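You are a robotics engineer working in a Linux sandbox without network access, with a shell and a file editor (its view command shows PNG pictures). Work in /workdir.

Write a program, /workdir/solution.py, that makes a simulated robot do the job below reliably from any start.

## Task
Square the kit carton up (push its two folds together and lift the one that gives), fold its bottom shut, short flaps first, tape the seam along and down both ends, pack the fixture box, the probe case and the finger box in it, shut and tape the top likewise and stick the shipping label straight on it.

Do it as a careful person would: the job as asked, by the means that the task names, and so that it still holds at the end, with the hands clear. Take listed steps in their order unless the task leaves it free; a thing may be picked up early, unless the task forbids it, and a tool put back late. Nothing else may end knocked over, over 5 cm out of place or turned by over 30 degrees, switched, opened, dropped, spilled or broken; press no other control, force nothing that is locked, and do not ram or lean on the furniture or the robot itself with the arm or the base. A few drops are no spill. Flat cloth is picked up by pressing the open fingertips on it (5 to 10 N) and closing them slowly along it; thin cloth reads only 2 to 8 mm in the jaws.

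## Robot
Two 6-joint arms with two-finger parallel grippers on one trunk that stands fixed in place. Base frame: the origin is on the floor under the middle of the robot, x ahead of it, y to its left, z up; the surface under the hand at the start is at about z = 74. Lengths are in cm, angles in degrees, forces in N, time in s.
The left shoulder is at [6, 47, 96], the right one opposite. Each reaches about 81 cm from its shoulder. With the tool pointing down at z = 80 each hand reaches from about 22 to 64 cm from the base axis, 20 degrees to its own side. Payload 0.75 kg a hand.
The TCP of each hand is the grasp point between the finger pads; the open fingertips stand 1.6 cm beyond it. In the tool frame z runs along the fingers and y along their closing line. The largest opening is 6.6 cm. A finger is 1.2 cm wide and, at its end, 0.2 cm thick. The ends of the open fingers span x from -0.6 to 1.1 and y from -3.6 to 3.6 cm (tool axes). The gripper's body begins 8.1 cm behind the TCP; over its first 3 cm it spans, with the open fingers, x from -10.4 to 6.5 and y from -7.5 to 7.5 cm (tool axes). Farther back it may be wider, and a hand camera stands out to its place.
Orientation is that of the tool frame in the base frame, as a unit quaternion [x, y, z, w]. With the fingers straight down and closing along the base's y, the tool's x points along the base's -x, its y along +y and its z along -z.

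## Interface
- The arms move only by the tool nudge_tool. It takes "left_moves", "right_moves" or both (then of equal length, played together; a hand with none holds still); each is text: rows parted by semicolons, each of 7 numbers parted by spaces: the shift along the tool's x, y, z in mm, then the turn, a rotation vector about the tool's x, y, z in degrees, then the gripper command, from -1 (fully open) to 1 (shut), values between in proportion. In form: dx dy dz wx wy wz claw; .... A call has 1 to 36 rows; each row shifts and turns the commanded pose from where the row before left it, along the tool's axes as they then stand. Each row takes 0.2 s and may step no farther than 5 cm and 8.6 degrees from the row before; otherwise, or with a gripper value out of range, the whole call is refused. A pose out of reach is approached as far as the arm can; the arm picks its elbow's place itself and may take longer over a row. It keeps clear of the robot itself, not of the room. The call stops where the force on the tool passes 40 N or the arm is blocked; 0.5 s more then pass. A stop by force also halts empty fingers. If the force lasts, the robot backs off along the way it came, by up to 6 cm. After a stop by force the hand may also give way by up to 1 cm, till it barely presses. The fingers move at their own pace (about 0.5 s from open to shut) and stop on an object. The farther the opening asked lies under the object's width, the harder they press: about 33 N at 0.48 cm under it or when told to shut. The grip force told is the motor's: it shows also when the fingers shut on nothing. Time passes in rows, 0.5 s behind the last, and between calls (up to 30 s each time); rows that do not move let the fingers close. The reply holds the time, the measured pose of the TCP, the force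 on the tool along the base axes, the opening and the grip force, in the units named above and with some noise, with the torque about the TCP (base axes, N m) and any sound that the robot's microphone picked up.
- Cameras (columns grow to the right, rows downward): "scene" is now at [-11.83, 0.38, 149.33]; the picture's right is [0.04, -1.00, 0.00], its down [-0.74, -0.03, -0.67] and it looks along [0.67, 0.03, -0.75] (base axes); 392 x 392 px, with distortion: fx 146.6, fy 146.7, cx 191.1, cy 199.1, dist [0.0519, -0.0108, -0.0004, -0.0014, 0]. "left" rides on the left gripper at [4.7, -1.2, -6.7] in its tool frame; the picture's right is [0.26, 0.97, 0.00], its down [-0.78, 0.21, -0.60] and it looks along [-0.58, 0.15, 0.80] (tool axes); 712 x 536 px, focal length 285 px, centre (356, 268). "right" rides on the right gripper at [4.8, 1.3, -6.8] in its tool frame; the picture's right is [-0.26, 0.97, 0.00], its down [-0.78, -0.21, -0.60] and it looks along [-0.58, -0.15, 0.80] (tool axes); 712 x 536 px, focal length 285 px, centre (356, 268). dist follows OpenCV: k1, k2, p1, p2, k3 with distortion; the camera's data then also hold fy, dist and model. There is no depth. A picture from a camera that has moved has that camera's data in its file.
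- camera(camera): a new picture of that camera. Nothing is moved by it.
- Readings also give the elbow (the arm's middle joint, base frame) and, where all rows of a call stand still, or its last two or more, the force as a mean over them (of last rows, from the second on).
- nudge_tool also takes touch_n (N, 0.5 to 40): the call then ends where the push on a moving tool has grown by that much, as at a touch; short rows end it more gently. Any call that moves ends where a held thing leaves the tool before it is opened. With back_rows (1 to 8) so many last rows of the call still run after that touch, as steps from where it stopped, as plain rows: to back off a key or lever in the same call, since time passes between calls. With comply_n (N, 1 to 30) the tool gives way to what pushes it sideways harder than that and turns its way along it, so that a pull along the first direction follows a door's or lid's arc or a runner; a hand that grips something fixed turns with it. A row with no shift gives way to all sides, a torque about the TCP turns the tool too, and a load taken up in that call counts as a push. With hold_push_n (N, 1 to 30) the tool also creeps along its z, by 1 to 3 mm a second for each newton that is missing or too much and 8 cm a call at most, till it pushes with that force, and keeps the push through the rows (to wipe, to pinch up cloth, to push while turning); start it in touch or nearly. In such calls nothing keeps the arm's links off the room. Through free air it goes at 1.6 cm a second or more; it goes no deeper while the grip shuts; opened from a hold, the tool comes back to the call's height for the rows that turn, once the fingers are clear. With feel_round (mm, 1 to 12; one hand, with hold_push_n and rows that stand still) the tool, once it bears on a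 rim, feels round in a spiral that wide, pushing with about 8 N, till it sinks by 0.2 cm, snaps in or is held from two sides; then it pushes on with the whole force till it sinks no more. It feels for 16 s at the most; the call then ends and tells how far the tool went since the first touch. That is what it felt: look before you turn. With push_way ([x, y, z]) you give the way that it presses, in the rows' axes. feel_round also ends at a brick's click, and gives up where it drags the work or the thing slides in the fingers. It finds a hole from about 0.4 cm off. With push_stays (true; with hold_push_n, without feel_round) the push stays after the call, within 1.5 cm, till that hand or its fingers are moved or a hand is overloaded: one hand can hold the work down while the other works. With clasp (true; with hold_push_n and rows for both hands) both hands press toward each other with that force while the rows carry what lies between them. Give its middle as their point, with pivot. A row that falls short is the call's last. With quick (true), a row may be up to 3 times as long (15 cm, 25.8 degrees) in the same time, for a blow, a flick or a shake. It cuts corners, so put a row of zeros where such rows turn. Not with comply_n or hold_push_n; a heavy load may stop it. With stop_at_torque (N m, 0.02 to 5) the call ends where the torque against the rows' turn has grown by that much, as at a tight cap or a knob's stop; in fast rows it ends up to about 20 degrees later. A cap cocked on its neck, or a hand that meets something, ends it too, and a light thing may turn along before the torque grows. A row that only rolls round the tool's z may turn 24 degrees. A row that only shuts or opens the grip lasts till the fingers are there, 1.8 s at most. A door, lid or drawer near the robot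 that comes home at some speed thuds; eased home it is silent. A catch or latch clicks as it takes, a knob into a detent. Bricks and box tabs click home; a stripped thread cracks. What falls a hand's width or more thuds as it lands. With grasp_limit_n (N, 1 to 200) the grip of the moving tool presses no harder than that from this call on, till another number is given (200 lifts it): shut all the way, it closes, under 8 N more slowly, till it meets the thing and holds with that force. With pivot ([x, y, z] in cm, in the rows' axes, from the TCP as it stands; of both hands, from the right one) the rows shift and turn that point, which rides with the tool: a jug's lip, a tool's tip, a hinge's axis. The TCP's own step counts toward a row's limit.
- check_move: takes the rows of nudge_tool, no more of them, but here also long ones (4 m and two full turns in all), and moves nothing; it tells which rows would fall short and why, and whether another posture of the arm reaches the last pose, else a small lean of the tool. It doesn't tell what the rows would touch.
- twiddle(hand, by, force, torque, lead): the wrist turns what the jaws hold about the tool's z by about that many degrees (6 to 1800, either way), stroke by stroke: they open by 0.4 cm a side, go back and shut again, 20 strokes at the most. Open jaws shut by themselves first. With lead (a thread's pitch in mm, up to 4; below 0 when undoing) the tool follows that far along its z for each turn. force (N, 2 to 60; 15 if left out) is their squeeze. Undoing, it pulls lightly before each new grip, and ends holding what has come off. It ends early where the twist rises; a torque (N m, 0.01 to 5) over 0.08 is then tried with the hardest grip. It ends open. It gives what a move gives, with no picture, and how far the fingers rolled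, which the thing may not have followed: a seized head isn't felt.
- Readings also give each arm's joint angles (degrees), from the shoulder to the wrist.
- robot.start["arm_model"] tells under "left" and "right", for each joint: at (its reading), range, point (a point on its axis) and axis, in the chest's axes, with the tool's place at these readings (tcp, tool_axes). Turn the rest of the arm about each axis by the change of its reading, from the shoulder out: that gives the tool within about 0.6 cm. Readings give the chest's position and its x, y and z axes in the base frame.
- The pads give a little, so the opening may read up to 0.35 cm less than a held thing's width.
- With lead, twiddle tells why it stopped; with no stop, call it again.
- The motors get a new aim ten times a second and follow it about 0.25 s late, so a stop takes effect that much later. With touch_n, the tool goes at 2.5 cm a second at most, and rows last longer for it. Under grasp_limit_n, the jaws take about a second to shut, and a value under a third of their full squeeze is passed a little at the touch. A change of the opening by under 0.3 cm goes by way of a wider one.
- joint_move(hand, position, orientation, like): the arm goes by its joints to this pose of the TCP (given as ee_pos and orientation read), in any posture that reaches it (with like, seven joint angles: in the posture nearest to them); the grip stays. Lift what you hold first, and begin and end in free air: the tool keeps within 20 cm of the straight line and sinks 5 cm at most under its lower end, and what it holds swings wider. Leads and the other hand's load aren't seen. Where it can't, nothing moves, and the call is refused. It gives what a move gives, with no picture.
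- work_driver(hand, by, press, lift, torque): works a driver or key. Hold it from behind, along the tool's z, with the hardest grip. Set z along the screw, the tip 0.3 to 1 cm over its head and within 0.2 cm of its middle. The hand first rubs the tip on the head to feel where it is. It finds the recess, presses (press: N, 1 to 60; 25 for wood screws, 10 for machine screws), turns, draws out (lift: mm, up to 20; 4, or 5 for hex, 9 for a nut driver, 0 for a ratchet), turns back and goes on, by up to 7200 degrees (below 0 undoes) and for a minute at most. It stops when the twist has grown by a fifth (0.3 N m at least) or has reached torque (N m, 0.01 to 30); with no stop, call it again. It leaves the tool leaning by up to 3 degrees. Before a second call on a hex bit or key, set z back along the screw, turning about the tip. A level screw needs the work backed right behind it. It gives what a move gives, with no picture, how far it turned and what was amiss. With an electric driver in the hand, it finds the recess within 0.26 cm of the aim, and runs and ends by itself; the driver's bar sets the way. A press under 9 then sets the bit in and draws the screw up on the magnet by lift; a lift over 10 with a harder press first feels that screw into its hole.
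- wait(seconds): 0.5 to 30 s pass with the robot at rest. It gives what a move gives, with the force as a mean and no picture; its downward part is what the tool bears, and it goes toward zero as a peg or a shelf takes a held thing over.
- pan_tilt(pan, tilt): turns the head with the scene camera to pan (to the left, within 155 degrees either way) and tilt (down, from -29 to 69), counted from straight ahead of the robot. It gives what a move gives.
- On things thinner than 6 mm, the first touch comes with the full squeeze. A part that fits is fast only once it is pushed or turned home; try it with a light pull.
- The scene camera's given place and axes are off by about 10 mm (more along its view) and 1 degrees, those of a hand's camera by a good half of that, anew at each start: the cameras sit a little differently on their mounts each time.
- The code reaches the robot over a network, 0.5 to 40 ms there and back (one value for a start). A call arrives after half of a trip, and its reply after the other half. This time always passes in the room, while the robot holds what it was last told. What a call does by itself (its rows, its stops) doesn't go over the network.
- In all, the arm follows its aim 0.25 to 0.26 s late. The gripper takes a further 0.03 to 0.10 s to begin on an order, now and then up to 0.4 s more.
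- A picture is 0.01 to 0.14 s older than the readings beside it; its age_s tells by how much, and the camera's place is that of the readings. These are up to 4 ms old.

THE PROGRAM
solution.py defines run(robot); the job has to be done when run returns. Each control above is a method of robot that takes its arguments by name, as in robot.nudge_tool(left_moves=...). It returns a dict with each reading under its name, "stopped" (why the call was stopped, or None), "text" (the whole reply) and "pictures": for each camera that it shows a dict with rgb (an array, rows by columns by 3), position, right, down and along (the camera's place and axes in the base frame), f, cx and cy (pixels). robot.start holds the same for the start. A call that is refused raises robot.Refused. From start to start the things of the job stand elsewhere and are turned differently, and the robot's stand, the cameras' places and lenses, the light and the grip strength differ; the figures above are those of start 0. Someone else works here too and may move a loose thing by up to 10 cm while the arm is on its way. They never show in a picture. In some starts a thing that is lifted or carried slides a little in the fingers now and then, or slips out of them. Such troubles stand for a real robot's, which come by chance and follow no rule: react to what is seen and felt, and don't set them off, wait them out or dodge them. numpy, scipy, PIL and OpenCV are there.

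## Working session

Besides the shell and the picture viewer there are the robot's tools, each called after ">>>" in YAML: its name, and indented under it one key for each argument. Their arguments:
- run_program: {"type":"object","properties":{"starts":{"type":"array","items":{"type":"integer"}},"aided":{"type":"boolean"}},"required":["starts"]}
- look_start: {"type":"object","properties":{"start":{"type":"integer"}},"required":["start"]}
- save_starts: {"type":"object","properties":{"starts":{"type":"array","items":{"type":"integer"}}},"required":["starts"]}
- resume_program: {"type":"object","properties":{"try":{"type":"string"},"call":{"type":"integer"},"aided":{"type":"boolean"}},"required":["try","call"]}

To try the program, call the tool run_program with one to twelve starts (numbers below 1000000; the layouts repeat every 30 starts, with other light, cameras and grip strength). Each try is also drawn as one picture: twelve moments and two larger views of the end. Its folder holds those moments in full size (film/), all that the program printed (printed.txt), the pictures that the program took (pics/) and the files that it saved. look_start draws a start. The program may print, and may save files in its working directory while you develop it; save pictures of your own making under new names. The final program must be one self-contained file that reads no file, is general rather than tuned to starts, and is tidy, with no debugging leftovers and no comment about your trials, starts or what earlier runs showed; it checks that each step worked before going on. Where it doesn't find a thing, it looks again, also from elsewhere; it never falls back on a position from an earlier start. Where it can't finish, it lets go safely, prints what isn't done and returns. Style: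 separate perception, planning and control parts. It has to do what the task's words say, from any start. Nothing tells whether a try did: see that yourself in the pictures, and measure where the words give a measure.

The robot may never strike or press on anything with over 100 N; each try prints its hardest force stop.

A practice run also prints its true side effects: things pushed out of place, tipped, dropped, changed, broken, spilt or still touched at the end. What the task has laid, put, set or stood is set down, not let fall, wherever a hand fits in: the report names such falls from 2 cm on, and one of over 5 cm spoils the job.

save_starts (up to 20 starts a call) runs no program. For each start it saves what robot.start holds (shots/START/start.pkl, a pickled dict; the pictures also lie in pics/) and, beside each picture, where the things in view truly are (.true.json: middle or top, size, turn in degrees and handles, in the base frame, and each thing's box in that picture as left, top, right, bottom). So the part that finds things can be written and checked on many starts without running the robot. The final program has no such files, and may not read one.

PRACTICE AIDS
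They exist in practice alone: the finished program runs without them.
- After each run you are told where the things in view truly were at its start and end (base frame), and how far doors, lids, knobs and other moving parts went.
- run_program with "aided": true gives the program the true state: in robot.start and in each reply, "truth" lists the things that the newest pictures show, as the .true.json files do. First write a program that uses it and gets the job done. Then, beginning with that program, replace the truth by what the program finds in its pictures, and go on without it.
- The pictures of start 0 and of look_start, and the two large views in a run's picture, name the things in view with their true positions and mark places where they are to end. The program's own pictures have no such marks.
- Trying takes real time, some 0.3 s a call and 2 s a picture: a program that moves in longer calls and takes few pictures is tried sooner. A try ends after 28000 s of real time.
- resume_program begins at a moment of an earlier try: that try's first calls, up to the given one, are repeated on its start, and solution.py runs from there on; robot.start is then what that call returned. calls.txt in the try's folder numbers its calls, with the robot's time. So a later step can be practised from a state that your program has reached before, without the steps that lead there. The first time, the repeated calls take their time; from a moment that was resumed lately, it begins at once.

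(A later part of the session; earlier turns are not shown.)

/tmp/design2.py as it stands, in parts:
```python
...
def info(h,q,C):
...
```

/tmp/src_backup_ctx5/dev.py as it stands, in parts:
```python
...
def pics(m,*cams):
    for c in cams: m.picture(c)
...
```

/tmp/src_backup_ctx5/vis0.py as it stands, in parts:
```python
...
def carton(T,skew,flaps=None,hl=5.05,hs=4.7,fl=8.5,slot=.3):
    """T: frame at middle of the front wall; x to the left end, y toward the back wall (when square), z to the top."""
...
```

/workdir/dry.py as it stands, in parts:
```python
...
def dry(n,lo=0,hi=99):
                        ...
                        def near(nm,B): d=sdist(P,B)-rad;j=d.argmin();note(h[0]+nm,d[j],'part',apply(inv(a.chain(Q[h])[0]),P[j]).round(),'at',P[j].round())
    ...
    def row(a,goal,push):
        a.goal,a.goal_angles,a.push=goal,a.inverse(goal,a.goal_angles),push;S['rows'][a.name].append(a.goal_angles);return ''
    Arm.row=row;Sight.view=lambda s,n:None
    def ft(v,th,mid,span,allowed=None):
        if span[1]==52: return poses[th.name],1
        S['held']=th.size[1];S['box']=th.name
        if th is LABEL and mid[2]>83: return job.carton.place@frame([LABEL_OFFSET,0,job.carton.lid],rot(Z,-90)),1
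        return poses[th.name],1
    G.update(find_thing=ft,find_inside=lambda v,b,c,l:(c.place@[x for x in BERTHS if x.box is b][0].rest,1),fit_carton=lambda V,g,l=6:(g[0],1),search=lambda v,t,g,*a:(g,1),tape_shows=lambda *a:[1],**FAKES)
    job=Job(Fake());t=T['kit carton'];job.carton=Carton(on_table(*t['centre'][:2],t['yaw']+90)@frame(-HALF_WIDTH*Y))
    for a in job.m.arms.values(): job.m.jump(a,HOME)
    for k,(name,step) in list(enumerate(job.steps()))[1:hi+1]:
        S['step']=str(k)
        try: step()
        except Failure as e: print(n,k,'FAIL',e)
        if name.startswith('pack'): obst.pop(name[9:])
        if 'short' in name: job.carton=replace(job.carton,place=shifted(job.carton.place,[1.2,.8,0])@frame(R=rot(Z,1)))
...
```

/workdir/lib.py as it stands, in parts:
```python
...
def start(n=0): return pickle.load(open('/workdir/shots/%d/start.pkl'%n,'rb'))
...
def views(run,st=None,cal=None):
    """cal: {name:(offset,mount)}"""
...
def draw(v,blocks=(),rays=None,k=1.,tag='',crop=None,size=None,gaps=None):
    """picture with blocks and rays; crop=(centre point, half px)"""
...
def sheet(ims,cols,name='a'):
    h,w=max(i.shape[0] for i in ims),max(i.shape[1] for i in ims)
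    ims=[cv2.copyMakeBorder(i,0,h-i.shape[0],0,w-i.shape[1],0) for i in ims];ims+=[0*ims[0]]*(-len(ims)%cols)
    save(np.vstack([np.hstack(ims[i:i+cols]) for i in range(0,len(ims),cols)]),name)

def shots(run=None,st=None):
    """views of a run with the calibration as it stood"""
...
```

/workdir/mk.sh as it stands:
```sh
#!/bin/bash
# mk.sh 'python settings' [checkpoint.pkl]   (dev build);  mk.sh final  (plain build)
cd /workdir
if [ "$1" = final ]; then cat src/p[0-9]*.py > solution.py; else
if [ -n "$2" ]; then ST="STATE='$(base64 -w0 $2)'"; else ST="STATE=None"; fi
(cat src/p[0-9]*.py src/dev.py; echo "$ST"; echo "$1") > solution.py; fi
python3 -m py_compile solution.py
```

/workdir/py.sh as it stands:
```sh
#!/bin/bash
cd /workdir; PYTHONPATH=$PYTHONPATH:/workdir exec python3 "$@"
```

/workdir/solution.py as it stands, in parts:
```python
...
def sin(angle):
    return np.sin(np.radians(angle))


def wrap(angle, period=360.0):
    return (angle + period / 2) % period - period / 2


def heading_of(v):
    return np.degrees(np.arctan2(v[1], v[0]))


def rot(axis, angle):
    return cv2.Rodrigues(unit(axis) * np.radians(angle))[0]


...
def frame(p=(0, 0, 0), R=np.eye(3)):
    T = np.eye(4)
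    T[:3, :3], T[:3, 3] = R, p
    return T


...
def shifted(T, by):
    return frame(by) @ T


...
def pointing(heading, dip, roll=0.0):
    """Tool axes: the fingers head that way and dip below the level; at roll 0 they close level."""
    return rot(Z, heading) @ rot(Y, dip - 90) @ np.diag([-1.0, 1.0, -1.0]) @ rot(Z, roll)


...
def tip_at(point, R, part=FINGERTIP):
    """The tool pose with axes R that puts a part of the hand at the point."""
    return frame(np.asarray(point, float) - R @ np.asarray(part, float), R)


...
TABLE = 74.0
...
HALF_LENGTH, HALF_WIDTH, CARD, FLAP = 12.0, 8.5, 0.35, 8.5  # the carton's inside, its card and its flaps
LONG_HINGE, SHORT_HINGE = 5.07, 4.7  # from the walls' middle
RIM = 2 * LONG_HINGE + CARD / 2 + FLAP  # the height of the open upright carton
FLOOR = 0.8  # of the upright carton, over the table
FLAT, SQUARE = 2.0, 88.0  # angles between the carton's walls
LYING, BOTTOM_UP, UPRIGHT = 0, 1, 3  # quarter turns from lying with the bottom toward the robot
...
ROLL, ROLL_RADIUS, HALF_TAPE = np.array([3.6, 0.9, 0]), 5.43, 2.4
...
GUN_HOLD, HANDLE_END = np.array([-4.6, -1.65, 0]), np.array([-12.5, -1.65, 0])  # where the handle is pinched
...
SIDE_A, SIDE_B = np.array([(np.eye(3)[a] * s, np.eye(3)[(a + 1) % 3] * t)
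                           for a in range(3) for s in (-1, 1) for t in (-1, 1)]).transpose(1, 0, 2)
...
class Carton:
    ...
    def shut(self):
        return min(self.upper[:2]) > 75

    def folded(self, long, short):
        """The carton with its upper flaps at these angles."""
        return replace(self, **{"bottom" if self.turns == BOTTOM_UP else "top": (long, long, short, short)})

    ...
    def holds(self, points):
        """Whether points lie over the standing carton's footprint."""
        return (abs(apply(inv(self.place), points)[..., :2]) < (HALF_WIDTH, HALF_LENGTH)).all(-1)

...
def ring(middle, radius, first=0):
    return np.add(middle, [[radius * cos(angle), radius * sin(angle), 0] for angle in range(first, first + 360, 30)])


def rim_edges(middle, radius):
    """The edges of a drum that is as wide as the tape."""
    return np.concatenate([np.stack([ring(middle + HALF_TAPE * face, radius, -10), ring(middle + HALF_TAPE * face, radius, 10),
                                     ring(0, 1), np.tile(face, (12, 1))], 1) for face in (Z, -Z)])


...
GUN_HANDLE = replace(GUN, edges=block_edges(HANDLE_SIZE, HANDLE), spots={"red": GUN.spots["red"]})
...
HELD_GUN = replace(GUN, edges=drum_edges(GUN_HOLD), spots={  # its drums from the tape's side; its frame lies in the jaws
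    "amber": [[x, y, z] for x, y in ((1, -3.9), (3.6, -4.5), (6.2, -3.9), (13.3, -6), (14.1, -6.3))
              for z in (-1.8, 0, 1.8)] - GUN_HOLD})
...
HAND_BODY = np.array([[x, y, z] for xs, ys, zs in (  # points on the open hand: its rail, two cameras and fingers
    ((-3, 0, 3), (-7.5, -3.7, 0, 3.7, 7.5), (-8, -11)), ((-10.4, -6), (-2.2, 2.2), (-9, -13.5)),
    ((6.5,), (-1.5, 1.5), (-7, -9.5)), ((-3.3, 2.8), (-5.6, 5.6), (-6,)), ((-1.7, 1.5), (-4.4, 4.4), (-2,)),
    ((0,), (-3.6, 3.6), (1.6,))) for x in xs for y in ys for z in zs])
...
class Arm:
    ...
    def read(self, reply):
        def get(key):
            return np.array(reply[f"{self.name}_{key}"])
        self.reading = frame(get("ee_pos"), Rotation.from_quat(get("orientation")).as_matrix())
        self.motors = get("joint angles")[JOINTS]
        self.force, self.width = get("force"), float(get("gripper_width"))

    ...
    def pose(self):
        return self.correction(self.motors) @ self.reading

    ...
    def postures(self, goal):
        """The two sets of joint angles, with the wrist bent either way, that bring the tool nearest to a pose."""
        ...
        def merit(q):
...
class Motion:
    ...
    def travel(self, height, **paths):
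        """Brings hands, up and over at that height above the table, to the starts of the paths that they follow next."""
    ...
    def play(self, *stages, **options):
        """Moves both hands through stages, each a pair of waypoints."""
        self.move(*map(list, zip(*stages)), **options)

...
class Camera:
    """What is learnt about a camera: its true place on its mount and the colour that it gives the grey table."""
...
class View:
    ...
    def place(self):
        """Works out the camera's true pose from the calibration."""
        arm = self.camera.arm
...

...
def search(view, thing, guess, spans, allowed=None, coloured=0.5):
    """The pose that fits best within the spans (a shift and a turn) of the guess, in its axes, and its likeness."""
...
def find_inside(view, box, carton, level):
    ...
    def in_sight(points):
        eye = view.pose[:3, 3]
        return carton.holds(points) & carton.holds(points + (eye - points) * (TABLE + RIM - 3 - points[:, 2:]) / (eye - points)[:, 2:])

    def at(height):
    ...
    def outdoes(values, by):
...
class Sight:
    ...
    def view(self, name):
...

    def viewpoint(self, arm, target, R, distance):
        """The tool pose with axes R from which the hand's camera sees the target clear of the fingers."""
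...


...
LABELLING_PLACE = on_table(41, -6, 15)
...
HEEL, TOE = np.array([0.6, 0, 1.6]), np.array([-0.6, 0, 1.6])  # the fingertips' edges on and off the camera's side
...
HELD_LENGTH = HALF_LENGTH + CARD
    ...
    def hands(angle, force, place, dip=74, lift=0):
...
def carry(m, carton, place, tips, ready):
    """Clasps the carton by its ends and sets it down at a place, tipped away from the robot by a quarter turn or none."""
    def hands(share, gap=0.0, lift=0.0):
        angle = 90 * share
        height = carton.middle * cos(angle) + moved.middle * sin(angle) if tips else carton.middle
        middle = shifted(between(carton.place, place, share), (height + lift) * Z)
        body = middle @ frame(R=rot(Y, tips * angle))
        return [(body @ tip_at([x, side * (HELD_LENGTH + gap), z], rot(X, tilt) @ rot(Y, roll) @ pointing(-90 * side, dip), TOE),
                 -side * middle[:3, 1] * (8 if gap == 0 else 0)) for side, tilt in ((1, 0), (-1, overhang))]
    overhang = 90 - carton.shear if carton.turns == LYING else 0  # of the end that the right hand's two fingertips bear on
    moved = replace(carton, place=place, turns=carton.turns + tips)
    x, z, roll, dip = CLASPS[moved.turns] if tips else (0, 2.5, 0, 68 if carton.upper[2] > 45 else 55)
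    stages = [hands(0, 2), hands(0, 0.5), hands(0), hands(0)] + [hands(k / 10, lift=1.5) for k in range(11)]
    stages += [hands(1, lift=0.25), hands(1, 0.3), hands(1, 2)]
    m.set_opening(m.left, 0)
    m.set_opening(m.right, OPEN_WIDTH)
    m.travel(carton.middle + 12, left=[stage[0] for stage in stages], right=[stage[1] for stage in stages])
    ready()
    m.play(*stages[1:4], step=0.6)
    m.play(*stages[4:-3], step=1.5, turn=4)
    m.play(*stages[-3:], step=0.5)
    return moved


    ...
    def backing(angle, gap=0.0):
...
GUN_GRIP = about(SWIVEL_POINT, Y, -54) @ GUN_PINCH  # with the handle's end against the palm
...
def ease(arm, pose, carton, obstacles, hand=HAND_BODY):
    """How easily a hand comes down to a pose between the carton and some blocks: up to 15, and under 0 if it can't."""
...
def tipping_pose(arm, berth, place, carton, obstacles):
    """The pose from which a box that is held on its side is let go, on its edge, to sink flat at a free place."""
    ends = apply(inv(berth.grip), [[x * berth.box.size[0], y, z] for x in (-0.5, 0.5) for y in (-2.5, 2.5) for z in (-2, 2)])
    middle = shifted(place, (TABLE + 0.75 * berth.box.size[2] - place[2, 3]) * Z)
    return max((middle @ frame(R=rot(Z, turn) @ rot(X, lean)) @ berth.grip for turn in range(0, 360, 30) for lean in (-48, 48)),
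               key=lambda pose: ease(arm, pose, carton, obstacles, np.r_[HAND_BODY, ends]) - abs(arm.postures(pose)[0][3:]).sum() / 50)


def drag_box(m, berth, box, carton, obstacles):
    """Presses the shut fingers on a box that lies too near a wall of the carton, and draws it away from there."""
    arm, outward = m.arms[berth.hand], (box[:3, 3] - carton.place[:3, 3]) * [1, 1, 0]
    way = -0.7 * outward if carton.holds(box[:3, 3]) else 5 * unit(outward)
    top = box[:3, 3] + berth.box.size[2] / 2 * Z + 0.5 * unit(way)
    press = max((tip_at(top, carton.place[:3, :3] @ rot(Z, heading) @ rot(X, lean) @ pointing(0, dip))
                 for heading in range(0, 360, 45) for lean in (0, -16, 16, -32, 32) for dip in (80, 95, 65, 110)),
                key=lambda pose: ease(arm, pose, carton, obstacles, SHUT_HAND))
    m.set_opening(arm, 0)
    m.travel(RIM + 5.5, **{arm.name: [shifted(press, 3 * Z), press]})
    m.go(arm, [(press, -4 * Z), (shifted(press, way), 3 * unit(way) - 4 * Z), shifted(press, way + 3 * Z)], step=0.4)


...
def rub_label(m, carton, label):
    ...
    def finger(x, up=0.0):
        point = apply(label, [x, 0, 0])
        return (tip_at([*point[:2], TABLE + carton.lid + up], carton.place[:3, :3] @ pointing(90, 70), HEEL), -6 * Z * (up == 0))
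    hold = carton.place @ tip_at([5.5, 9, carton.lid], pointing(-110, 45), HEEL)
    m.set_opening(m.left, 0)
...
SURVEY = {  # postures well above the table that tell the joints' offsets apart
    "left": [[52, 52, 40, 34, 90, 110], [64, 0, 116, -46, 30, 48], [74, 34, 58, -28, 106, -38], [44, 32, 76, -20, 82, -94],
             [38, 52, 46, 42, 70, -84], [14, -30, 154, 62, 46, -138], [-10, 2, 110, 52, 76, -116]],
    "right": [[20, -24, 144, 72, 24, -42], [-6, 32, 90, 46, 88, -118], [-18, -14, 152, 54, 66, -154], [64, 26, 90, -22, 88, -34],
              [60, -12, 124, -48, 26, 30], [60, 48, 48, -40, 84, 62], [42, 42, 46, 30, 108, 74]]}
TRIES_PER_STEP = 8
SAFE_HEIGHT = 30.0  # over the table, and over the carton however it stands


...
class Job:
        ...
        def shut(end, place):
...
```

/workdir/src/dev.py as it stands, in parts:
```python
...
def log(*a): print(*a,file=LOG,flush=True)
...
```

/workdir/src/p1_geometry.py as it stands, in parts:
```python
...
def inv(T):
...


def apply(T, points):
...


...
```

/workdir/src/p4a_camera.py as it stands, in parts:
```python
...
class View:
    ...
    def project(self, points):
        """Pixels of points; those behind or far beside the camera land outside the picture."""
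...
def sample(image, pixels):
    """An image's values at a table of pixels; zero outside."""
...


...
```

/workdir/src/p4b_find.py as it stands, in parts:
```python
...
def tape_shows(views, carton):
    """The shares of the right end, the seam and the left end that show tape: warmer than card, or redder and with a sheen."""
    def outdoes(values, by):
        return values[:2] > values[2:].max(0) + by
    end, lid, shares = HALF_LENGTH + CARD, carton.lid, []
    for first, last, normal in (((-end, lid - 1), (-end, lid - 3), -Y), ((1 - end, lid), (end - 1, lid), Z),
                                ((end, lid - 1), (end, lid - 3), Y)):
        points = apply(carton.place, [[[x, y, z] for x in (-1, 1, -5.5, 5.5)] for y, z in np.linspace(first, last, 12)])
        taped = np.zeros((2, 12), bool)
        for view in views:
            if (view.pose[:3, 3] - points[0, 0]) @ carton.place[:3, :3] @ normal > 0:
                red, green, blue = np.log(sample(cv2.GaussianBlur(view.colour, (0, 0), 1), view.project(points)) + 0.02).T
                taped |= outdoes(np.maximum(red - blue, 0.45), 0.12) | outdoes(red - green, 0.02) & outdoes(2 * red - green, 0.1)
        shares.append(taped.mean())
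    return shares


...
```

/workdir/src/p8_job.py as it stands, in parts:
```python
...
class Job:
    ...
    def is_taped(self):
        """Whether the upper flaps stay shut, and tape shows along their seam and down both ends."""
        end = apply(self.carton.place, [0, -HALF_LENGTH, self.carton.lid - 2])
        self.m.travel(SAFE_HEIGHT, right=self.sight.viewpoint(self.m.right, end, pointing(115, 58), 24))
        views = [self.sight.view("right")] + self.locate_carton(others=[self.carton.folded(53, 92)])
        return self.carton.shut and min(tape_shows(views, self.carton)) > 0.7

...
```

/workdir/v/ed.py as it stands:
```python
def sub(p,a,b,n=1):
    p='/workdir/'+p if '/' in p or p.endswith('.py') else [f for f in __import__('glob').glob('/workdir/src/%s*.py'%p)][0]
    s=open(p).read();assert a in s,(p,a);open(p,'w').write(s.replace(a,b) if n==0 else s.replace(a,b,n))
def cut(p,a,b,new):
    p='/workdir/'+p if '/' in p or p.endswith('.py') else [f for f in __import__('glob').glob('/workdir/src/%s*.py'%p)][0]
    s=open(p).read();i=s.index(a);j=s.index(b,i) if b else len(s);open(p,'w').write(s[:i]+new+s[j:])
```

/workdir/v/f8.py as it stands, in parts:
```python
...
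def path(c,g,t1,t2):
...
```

```bash
cd /workdir; grep -n "  tape \|FAIL" runs/087_start13/log.txt | cut -c1-150; grep -h "  tape " runs/087_*/log.txt runs/082_*/log.txt | sort | uniq -c | sort -rn | head -20; cat > t.py <<'E'
from lib import *
V=shots('runs/087_start13')
ims=[]
for i,v in enumerate(V):
    if 'is_taped' in v.info['by'] and v.info['cam']=='left' and v.carton.turns==3:
        c=V[i+2].carton if i+2<len(V) else v.carton
        p=apply(c.place,[0,12.3,c.lid-2]);
        pts=apply(c.place,[[x,12.35,c.lid-z] for x in (-1,1,-5.5,5.5) for z in (1,2,3)])
        rays=apply(inv(v.pose),pts);rays/=np.linalg.norm(rays,axis=1,keepdims=True)
        ims.append(draw(v,rays=rays,crop=(p,90),size=360,tag=v.n))
sheet(ims,3)
E
./py.sh t.py; awk '{ if (length($0)>125) c++ } END {print c}' src/p[0-9]*.py; awk '{ if (length($0)>m) m=length($0) } END {print m}' src/p[0-9]*.py
```

```text
34:  tape [1. 1. 1.]
101:  tape [1.   1.   0.62]
102:FAIL the tape isn't seen all along the seam and on both ends
107:  tape [1.   1.   0.62]
128:  tape [1. 1. 1.]
     33   tape [1. 1. 1.]
      2   tape [1.   1.   0.62]
      1   tape [1.   0.12 0.  ]
28
140
```

View /workdir/v/a.png

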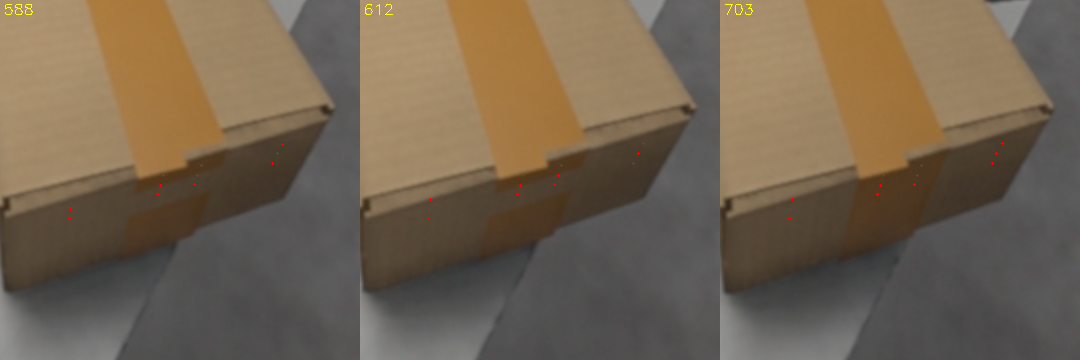

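```bash
cd /workdir; sed -n 84,101p runs/087_start13/log.txt | cut -c1-150; cat > t.py <<'E'
from lib import *
V=shots('runs/087_start13')
for i,v in enumerate(V):
    if v.n in (588,703):
        c=V[i+2].carton
        pts=apply(c.place,[[[x,12.35,c.lid-z] for x in (-1,1,-5.5,5.5)] for z in np.arange(0.5,7,.5)])
        r,g,b=np.log(sample(cv2.GaussianBlur(v.colour,(0,0),1),v.project(pts))+.02).T
        for q in (r-b,r-g,2*r-g): print(q[:2]-q[2:].max(0))
E
./py.sh t.py
```

```text
  #528 see tape gun hand 0.74 [ 50.  -45.2  76.9] 34 t0 | ([50.6, -44.6, 76.9], 35.0, 0)
  held [ 0.3 -0.  -0.2] [ 0.    0.49 -0.  ]
  #538 see tape gun hand 0.71 [ 56.1 -24.2 106.1] 137 t90 | ([57.3, -24.2, 101.4], 135.0, 91)
  CK t call 538 grip 31.5
   #544 ! heard: rip
   #545 ! heard: rip
   #547 ! heard: rip, rip, rip
   AUDIT #549 left margin 9 at [ 59.  24. 104.  32.   9. -35.] step 47
   AUDIT #551 arms 2.4 apart
   #551 ! heard: rip, rip, rip
   #553 ! heard: rip
   #554 ! heard: rip
   #555 ! heard: rip
   #558 ! heard: rip
   #562 ! heard: rip
   #563 ! heard: snap
  #589 fit 2 0.99 (38.6 -9.8) 49.9 t3 sh87 [89 88 92 92] [91 90 92 92] | bt=90 ft=90 lt=91 lw=88 rt=91 [38.9 -9.3 79.2]
  tape [1.   1.   0.62]
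[[ 0.44  0.5   0.48  0.21  0.04  0.01  0.02  0.08  0.25  0.39  0.39  0.37  0.35]
 [ 0.47  0.69  0.65  0.34  0.09  0.02 -0.01  0.    0.17  0.38  0.45  0.43  0.39]]
[[ 0.15  0.17  0.17  0.09  0.02  0.   -0.01  0.04  0.11  0.15  0.16  0.16  0.16]
 [ 0.13  0.21  0.21  0.14  0.05 -0.01 -0.01  0.02  0.08  0.14  0.16  0.18  0.17]]
[[-0.3  -0.03  0.06 -0.03 -0.11 -0.13 -0.15 -0.1  -0.02  0.04  0.05  0.06  0.07]
 [ 0.36  0.21  0.15  0.06 -0.02 -0.07 -0.08 -0.06  0.01  0.09  0.12  0.13  0.14]]
[[0.39 0.46 0.47 0.45 0.44 0.43 0.4  0.41 0.41 0.39 0.38 0.37 0.36]
 [0.5  0.66 0.59 0.56 0.52 0.49 0.5  0.5  0.5  0.46 0.44 0.41 0.37]]
[[0.14 0.18 0.17 0.16 0.17 0.18 0.17 0.17 0.17 0.16 0.17 0.17 0.16]
 [0.15 0.21 0.2  0.2  0.19 0.18 0.18 0.17 0.18 0.18 0.17 0.16 0.15]]
[[-0.32 -0.02  0.09  0.06  0.09  0.1   0.09  0.11  0.12  0.09  0.08  0.08  0.09]
 [ 0.4   0.26  0.18  0.15  0.14  0.14  0.14  0.14  0.16  0.17  0.15  0.13  0.12]]
```

```bash
cd /workdir; cat > e.py <<'E'
from ed import *
sub('p4b','''(((-end, lid - 1), (-end, lid - 3), -Y), ((1 - end, lid), (end - 1, lid), Z),
                                ((end, lid - 1), (end, lid - 3), Y)):''','''(((-end, lid - 1), (-end, lid - 3.4), -Y), ((1 - end, lid), (end - 1, lid), Z),
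                                ((end, lid - 1), (end, lid - 3.4), Y)):''')
sub('p8','min(tape_shows(views, self.carton)) > 0.7','min(tape_shows(views, self.carton)) > 0.8')
E
PYTHONPATH=v python3 e.py; cat > t.py <<'E'
from lib import *
import os
for r in sorted(glob.glob('runs/087_*')+glob.glob('runs/082_*')):
    if not os.path.exists(r+'/pics.pkl'): continue
    V=shots(r);o=[]
    for i,v in enumerate(V):
        if v.info['by'][-2:][0]=='seal' and 'is_taped' in v.info['by'] and i+3<len(V): o.append(np.round(tape_shows(V[i:i+3],V[i+3].carton),2))
    print(r,*o);del V
E
timeout 250 ./py.sh t.py; awk 'length($0)>125 {print FILENAME":"FNR": "$0}' src/p[0-9]*.py
```

```text
runs/082_start10
runs/082_start11
runs/082_start2
runs/082_start4
runs/082_start5
runs/082_start6
runs/082_start8
runs/082_start9
runs/087_start13 [1. 1. 1.] [1.   1.   0.54] [1.   1.   0.54] [1. 1. 1.]
runs/087_start15 [1. 1. 1.] [1. 1. 1.]
runs/087_start16
runs/087_start17 [1. 1. 1.] [1. 1. 1.]
runs/087_start18 [1. 1. 1.] [1. 1. 1.]
runs/087_start2 [1. 1. 1.] [1. 1. 1.]
runs/087_start20 [1. 1. 1.] [1.   1.   0.92]
runs/087_start21 [1. 1. 1.] [1. 1. 1.]
runs/087_start6 [1. 1. 1.] [1. 1. 1.]
runs/087_start9 [1. 1. 1.] [1. 1. 1.]
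src/p2_things.py:43:         return {BOTTOM_UP: LONG_HINGE + FLAP, UPRIGHT: LONG_HINGE + CARD / 2}.get(self.turns, CARD + HALF_WIDTH * sin(self.shear))
src/p2_things.py:68:         return [self.folded(*angles) for angles in ((0, 0), (-5, 92), (53, 92), (90, 92))] * (self.turns in (BOTTOM_UP, UPRIGHT))
src/p2_things.py:111:     return np.concatenate([np.stack([ring(middle + HALF_TAPE * face, radius, -10), ring(middle + HALF_TAPE * face, radius, 10),
src/p2_things.py:153:     GUN, roll=180, edges=np.concatenate([GUN_HANDLE.edges, rim_edges(ROLL, ROLL_RADIUS)[[1, 2, 3, 4, 5, 13, 14, 15, 16, 17]]]),
src/p3_control.py:93:         return [wrap(np.array([way * swing, pitch - crook, elbow + crook, way * roll + flip, bend * sign, way * spin + flip]))
src/p4a_camera.py:87:             "orange": np.select([value > 1.25, value > 0.7], [(warm > 0.34) | (warm > np.maximum(0.12, yellow - 0.06)), warm > 0.34],
src/p4a_camera.py:104:     normals *= np.sign((normals * (SIDE_A + SIDE_B)).sum(-1, keepdims=True)) / np.linalg.norm(normals, axis=-1, keepdims=True)
src/p4a_camera.py:190:         ranges = [np.linspace(-span, span, int(2 * count + 1)) for span, count in zip(spans, np.ceil(spans / (step * sizes)))]
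src/p4b_find.py:79:         return carton.holds(points) & carton.holds(points + (eye - points) * (TABLE + RIM - 3 - points[:, 2:]) / (eye - points)[:, 2:])
src/p4b_find.py:101:     """The shares of the right end, the seam and the left end that show tape: warmer than card, or redder and with a sheen."""
src/p4b_find.py:112:                 taped |= outdoes(np.maximum(red - blue, 0.45), 0.12) | outdoes(red - green, 0.02) & outdoes(2 * red - green, 0.1)
src/p4b_find.py:122:         self.cameras = {name: Camera(picture, motion.arms.get(name)) for name, picture in motion.robot.start["pictures"].items()}
src/p5_carton.py:74:         return [(body @ tip_at([x, side * (HELD_LENGTH + gap), z], rot(X, tilt) @ rot(Y, roll) @ pointing(-90 * side, dip), TOE),
src/p5_carton.py:170:         m.go(m.left, [shifted(hold, 5 * Z), (shifted(hold, 3 * Z), force), (hold, 1.3 * force), (hold, force)], step=0.6, rest=1)
src/p5_carton.py:176:     m.play(*[(backing(b), near(a)) for a, b in angles], (backing(0, 1), near(80)), (backing(far_rest / 2, 2), near(90)), step=0.7)
src/p6_tape.py:92:     lying, laying = max(map(hands, (0, 180)), key=lambda way: min(arm.margin(arm.postures(pose)[0]) for pose in [way[0], *way[1]]))
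src/p7_pack.py:17:         self.entry = frame([x, 0, level + width / 2 * abs(sin(lean))], rot(Y, lean) @ rot(Z, heading)) @ frame(height / 2 * Z)
src/p7_pack.py:54:     choices = [(box @ frame(x * X, rot(Z, flip + skew) @ rot(X, lean)) @ berth.grip, abs(lean) / 3 + abs(skew) / 3 + 2 * abs(x))
src/p7_pack.py:63:     return max((middle @ frame(R=rot(Z, turn) @ rot(X, lean)) @ berth.grip for turn in range(0, 360, 30) for lean in (-48, 48)),
src/p7_pack.py:64:                key=lambda pose: ease(arm, pose, carton, obstacles, np.r_[HAND_BODY, ends]) - abs(arm.postures(pose)[0][3:]).sum() / 50)
src/p7_pack.py:149:         return (tip_at([*point[:2], TABLE + carton.lid + up], carton.place[:3, :3] @ pointing(90, 70), HEEL), -6 * Z * (up == 0))
src/p8_job.py:9:     "right": [[20, -24, 144, 72, 24, -42], [-6, 32, 90, 46, 88, -118], [-18, -14, 152, 54, 66, -154], [64, 26, 90, -22, 88, -34],
src/p8_job.py:43:                 *shut("top", LABELLING_PLACE), ("stick the label on", self.stick_label), ("rub the label down", self.smooth_label),
src/p8_job.py:54:         """Looks at the carton from the sides; it should be as last known, or else like one of the others. Gives the views."""
src/p8_job.py:60:                 paths[arm.name] = self.sight.viewpoint(arm, middle, pointing(heading_of(middle - arm.shoulder) - 10 * arm.side, dip), 40)
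src/p8_job.py:80:         """Makes sure, with the hand about to take it, that a thing hasn't been moved. A doubt holds till it is found there again."""
src/p8_job.py:118:             self.m.travel(SAFE_HEIGHT, **{arm.name: self.sight.viewpoint(arm, target, pointing(heading_of(target - arm.shoulder), 80), 40)})
src/p8_job.py:217:         held, score = search(self.sight.view("left"), HELD_GUN, m.right.pose @ inv(GUN_GRIP) @ frame(GUN_HOLD), [1.2, 0, 1, 0, 30, 0])
```

```bash
cd /workdir; cp -r src v/src_before_wrap; cat > e.py <<'E'
from ed import *
sub('p2','''        return {BOTTOM_UP: LONG_HINGE + FLAP, UPRIGHT: LONG_HINGE + CARD / 2}.get(self.turns, CARD + HALF_WIDTH * sin(self.shear))
''','''        standing = {BOTTOM_UP: LONG_HINGE + FLAP, UPRIGHT: LONG_HINGE + CARD / 2}
        return standing.get(self.turns, CARD + HALF_WIDTH * sin(self.shear))
''')
sub('p2','''        return [self.folded(*angles) for angles in ((0, 0), (-5, 92), (53, 92), (90, 92))] * (self.turns in (BOTTOM_UP, UPRIGHT))
''','''        if self.turns in (BOTTOM_UP, UPRIGHT):
            return [self.folded(*angles) for angles in ((0, 0), (-5, 92), (53, 92), (90, 92))]
        return []
''')
sub('p2','''    return np.concatenate([np.stack([ring(middle + HALF_TAPE * face, radius, -10), ring(middle + HALF_TAPE * face, radius, 10),
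''','''    return np.concatenate([np.stack([*(ring(middle + HALF_TAPE * face, radius, first) for first in (-10, 10)),
''')
sub('p2','''edges=np.concatenate([GUN_HANDLE.edges, rim_edges(ROLL, ROLL_RADIUS)[[1, 2, 3, 4, 5, 13, 14, 15, 16, 17]]]),''','''edges=np.concatenate([GUN_HANDLE.edges, rim_edges(ROLL, ROLL_RADIUS)[np.r_[1:6, 13:18]]]),''')
sub('p3','''        return [wrap(np.array([way * swing, pitch - crook, elbow + crook, way * roll + flip, bend * sign, way * spin + flip]))
''','''        return [wrap(np.r_[way * swing, pitch - crook, elbow + crook, way * roll + flip, bend * sign, way * spin + flip])
''')
sub('p4a','''            "orange": np.select([value > 1.25, value > 0.7], [(warm > 0.34) | (warm > np.maximum(0.12, yellow - 0.06)), warm > 0.34],
''','''            "orange": np.select([value > 1.25, value > 0.7],  # glare washes it out
                                [(warm > 0.34) | (warm > np.maximum(0.12, yellow - 0.06)), warm > 0.34],
''')
sub('p4a','''    normals *= np.sign((normals * (SIDE_A + SIDE_B)).sum(-1, keepdims=True)) / np.linalg.norm(normals, axis=-1, keepdims=True)
''','''    normals *= (np.sign((normals * (SIDE_A + SIDE_B)).sum(-1)) / np.linalg.norm(normals, axis=-1))[..., None]
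''')
sub('p4a','''        ranges = [np.linspace(-span, span, int(2 * count + 1)) for span, count in zip(spans, np.ceil(spans / (step * sizes)))]
''','''        counts = 2 * np.ceil(spans / (step * sizes)).astype(int) + 1
        ranges = [np.linspace(-span, span, count) for span, count in zip(spans, counts)]
''')
sub('p4b','''        eye = view.pose[:3, 3]
        return carton.holds(points) & carton.holds(points + (eye - points) * (TABLE + RIM - 3 - points[:, 2:]) / (eye - points)[:, 2:])
''','''        to_eye = view.pose[:3, 3] - points
        return carton.holds(points) & carton.holds(points + to_eye * (TABLE + RIM - 3 - points[:, 2:]) / to_eye[:, 2:])
''')
sub('p4b','''"""The shares of the right end, the seam and the left end that show tape: warmer than card, or redder and with a sheen."""''','''"""The shares of the right end, the seam and the left end that show tape: warmer than card, or redder and shiny."""''')
sub('p4b','''                taped |= outdoes(np.maximum(red - blue, 0.45), 0.12) | outdoes(red - green, 0.02) & outdoes(2 * red - green, 0.1)
''','''                taped |= outdoes(np.maximum(red - blue, 0.45), 0.12)
                taped |= outdoes(red - green, 0.02) & outdoes(2 * red - green, 0.1)
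''')
sub('p4b','''        self.cameras = {name: Camera(picture, motion.arms.get(name)) for name, picture in motion.robot.start["pictures"].items()}
''','''        pictures = motion.robot.start["pictures"]
        self.cameras = {name: Camera(picture, motion.arms.get(name)) for name, picture in pictures.items()}
''')
sub('p5','''        return [(body @ tip_at([x, side * (HELD_LENGTH + gap), z], rot(X, tilt) @ rot(Y, roll) @ pointing(-90 * side, dip), TOE),
                 -side * middle[:3, 1] * (8 if gap == 0 else 0)) for side, tilt in ((1, 0), (-1, overhang))]
    overhang = 90 - carton.shear if carton.turns == LYING else 0  # of the end that the right hand's two fingertips bear on
''','''        return [(body @ tip_at([x, side * (HELD_LENGTH + gap), z], axes[side], TOE),
                 -side * middle[:3, 1] * (8 if gap == 0 else 0)) for side in (1, -1)]
''')
sub('p5','''    stages = [hands(0, 2), hands(0, 0.5), hands(0), hands(0)]''','''    overhang = 90 - carton.shear if carton.turns == LYING else 0  # of the end that both right fingertips must bear on
    axes = {1: rot(Y, roll) @ pointing(-90, dip), -1: rot(X, overhang) @ rot(Y, roll) @ pointing(90, dip)}
    stages = [hands(0, 2), hands(0, 0.5), hands(0), hands(0)]''')
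sub('p5','''(hold, 1.3 * force), (hold, force)], step=0.6, rest=1)''','''(hold, 1.3 * force), (hold, force)],
             step=0.6, rest=1)''')
sub('p5','''    m.play(*[(backing(b), near(a)) for a, b in angles], (backing(0, 1), near(80)), (backing(far_rest / 2, 2), near(90)), step=0.7)
''','''    m.play(*[(backing(b), near(a)) for a, b in angles],
           (backing(0, 1), near(80)), (backing(far_rest / 2, 2), near(90)), step=0.7)
''')
sub('p6','''    lying, laying = max(map(hands, (0, 180)), key=lambda way: min(''','''    lying, laying = max(map(hands, (0, 180)),
                        key=lambda way: min(''')
sub('p7','''        self.entry = frame([x, 0, level + width / 2 * abs(sin(lean))], rot(Y, lean) @ rot(Z, heading)) @ frame(height / 2 * Z)
''','''        underside = frame([x, 0, level + width / 2 * abs(sin(lean))], rot(Y, lean) @ rot(Z, heading))
        self.entry = underside @ frame(height / 2 * Z)
''')
sub('p7','''    choices = [(box @ frame(x * X, rot(Z, flip + skew) @ rot(X, lean)) @ berth.grip, abs(lean) / 3 + abs(skew) / 3 + 2 * abs(x))
''','''    choices = [(box @ frame(x * X, rot(Z, flip + skew) @ rot(X, lean)) @ berth.grip,
                (abs(lean) + abs(skew)) / 3 + 2 * abs(x))
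''')
cut('p7','    ends = apply(inv(berth.grip), [[x * berth','def drag_box','''    def merit(pose):
        return ease(arm, pose, carton, obstacles, np.r_[HAND_BODY, ends]) - abs(arm.postures(pose)[0][3:]).sum() / 50
    length, _, height = berth.box.size
    ends = apply(inv(berth.grip), [[x * length, y, z] for x in (-0.5, 0.5) for y in (-2.5, 2.5) for z in (-2, 2)])
    middle = shifted(place, (TABLE + 0.75 * height - place[2, 3]) * Z)
    return max((middle @ frame(R=rot(Z, turn) @ rot(X, lean)) @ berth.grip
                for turn in range(0, 360, 30) for lean in (-48, 48)), key=merit)


''')
sub('p7','''        point = apply(label, [x, 0, 0])
        return (tip_at([*point[:2], TABLE + carton.lid + up], carton.place[:3, :3] @ pointing(90, 70), HEEL), -6 * Z * (up == 0))
''','''        point = [*apply(label, [x, 0, 0])[:2], TABLE + carton.lid + up]
        return tip_at(point, carton.place[:3, :3] @ pointing(90, 70), HEEL), -6 * Z * (up == 0)
''')
cut('p8','    "left": [[52, 52','TRIES_PER_STEP =','''    "left": [[52, 52, 40, 34, 90, 110], [64, 0, 116, -46, 30, 48], [74, 34, 58, -28, 106, -38],
             [44, 32, 76, -20, 82, -94], [38, 52, 46, 42, 70, -84], [14, -30, 154, 62, 46, -138],
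             [-10, 2, 110, 52, 76, -116]],
    "right": [[20, -24, 144, 72, 24, -42], [-6, 32, 90, 46, 88, -118], [-18, -14, 152, 54, 66, -154],
              [64, 26, 90, -22, 88, -34], [60, -12, 124, -48, 26, 30], [60, 48, 48, -40, 84, 62],
              [42, 42, 46, 30, 108, 74]]}
''')
sub('p8','''                *shut("top", LABELLING_PLACE), ("stick the label on", self.stick_label), ("rub the label down", self.smooth_label),
''','''                *shut("top", LABELLING_PLACE),
                ("stick the label on", self.stick_label), ("rub the label down", self.smooth_label),
''')
sub('p8','''"""Looks at the carton from the sides; it should be as last known, or else like one of the others. Gives the views."""''','''"""Looks at the carton, which should be as last known or like one of the others. Gives the views."""''')
sub('p8','''                paths[arm.name] = self.sight.viewpoint(arm, middle, pointing(heading_of(middle - arm.shoulder) - 10 * arm.side, dip), 40)
''','''                axes = pointing(heading_of(middle - arm.shoulder) - 10 * arm.side, dip)
                paths[arm.name] = self.sight.viewpoint(arm, middle, axes, 40)
''')
sub('p8','''"""Makes sure, with the hand about to take it, that a thing hasn't been moved. A doubt holds till it is found there again."""''','''"""Makes sure, with the hand about to take it, that a thing hasn't been moved, unless it was found there twice."""''')
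sub('p8','''            self.m.travel(SAFE_HEIGHT, **{arm.name: self.sight.viewpoint(arm, target, pointing(heading_of(target - arm.shoulder), 80), 40)})
''','''            axes = pointing(heading_of(target - arm.shoulder), 80)
            self.m.travel(SAFE_HEIGHT, **{arm.name: self.sight.viewpoint(arm, target, axes, 40)})
''')
sub('p8','''        held, score = search(self.sight.view("left"), HELD_GUN, m.right.pose @ inv(GUN_GRIP) @ frame(GUN_HOLD), [1.2, 0, 1, 0, 30, 0])
''','''        expected = m.right.pose @ inv(GUN_GRIP) @ frame(GUN_HOLD)
        held, score = search(self.sight.view("left"), HELD_GUN, expected, [1.2, 0, 1, 0, 30, 0])
''')
E
PYTHONPATH=v python3 e.py; awk 'length($0)>125 {print FILENAME":"FNR": "$0}' src/p[0-9]*.py; ./mk.sh final; python3 - <<'E'
import ast,re,builtins
s=open('/workdir/solution.py').read();t=ast.parse(s)
defs=[n.name for n in ast.walk(t) if isinstance(n,(ast.FunctionDef,ast.ClassDef))]+[x.id for n in t.body if isinstance(n,ast.Assign) for x in ast.walk(n.targets[0]) if isinstance(x,ast.Name)]
print('unused',[d for d in defs if len(re.findall(r'\b'+d+r'\b',s))<2]);print(len(s.splitlines()))
stores={n.id for n in ast.walk(t) if isinstance(n,ast.Name) and isinstance(n.ctx,ast.Store)}|set(defs)|{a.arg for a in ast.walk(t) if isinstance(a,ast.arg)}
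print('unknown',{n.id for n in ast.walk(t) if isinstance(n,ast.Name)}-stores-set(dir(builtins)))
E
export OMP_NUM_THREADS=1; timeout 280 ./py.sh dry.py '[27,28]' 1 17 2>&1 | cut -c1-170 | head -30
```

```text
unused ['SQUARE']
1771
unknown {'cv2', 'least_squares', 'Rotation', 'refusal', 'failure', 'np', 'replace', 'dataclass'}
multiprocessing.pool.RemoteTraceback: 
"""
Traceback (most recent call last):
  File "/workdir/dry.py", line 62, in dry
    try: step()
         ~~~~^^
  File "/workdir/src/p8_job.py", line 242, in seal
    lay_tape(self.m, self.carton, self.take_gun())
                                  ~~~~~~~~~~~~~^^
  File "/workdir/src/p8_job.py", line 218, in take_gun
    gun = grasp_gun(m, found, self.carton, lambda: self.confirm(m.right, GUN_HANDLE, found))
  File "/workdir/src/p6_tape.py", line 49, in grasp_gun
    ready()
    ~~~~~^^
  File "/workdir/src/p8_job.py", line 218, in <lambda>
    gun = grasp_gun(m, found, self.carton, lambda: self.confirm(m.right, GUN_HANDLE, found))
                                                   ~~~~~~~~~~~~^^^^^^^^^^^^^^^^^^^^^^^^^^^^
  File "/workdir/src/p8_job.py", line 88, in confirm
    here, around = (search(view, thing, pose, [span, span, 0, 0, 0, 3 * span], coloured=0.15)[1] for span in (0.7, 4))
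    ^^^^^^^^^^^^
  File "/workdir/src/p8_job.py", line 88, in <genexpr>
    here, around = (search(view, thing, pose, [span, span, 0, 0, 0, 3 * span], coloured=0.15)[1] for span in (0.7, 4))
                    ~~~~~~^^^^^^^^^^^^^^^^^^^^^^^^^^^^^^^^^^^^^^^^^^^^^^^^^^^^^^^^^^^^^^^^^^^
TypeError: dry.<locals>.<lambda>() got an unexpected keyword argument 'coloured'
"""
```

```bash
cd /workdir; sed -i 's/search=lambda v,t,g,\*a:(g,1)/search=lambda v,t,g,*a,**k:(g,1)/' dry.py; cat > e.py <<'E'
from ed import *
sub('p2','FLAT, SQUARE = 2.0, 88.0  # angles between the carton\'s walls','FLAT = 2.0  # the angle between the flat carton\'s walls')
E
PYTHONPATH=v python3 e.py; export OMP_NUM_THREADS=1; timeout 280 ./py.sh dry.py '[27,28]' 1 17 2>&1 | cut -c1-170 | head -30; ./mk.sh final; cp solution.py v/final_a.py
```

```text
2 carry/travel r carton | 28:0.8 27:0.9 (2) part [-1.  4.  2.] at [ 41. -20.  91.]
```

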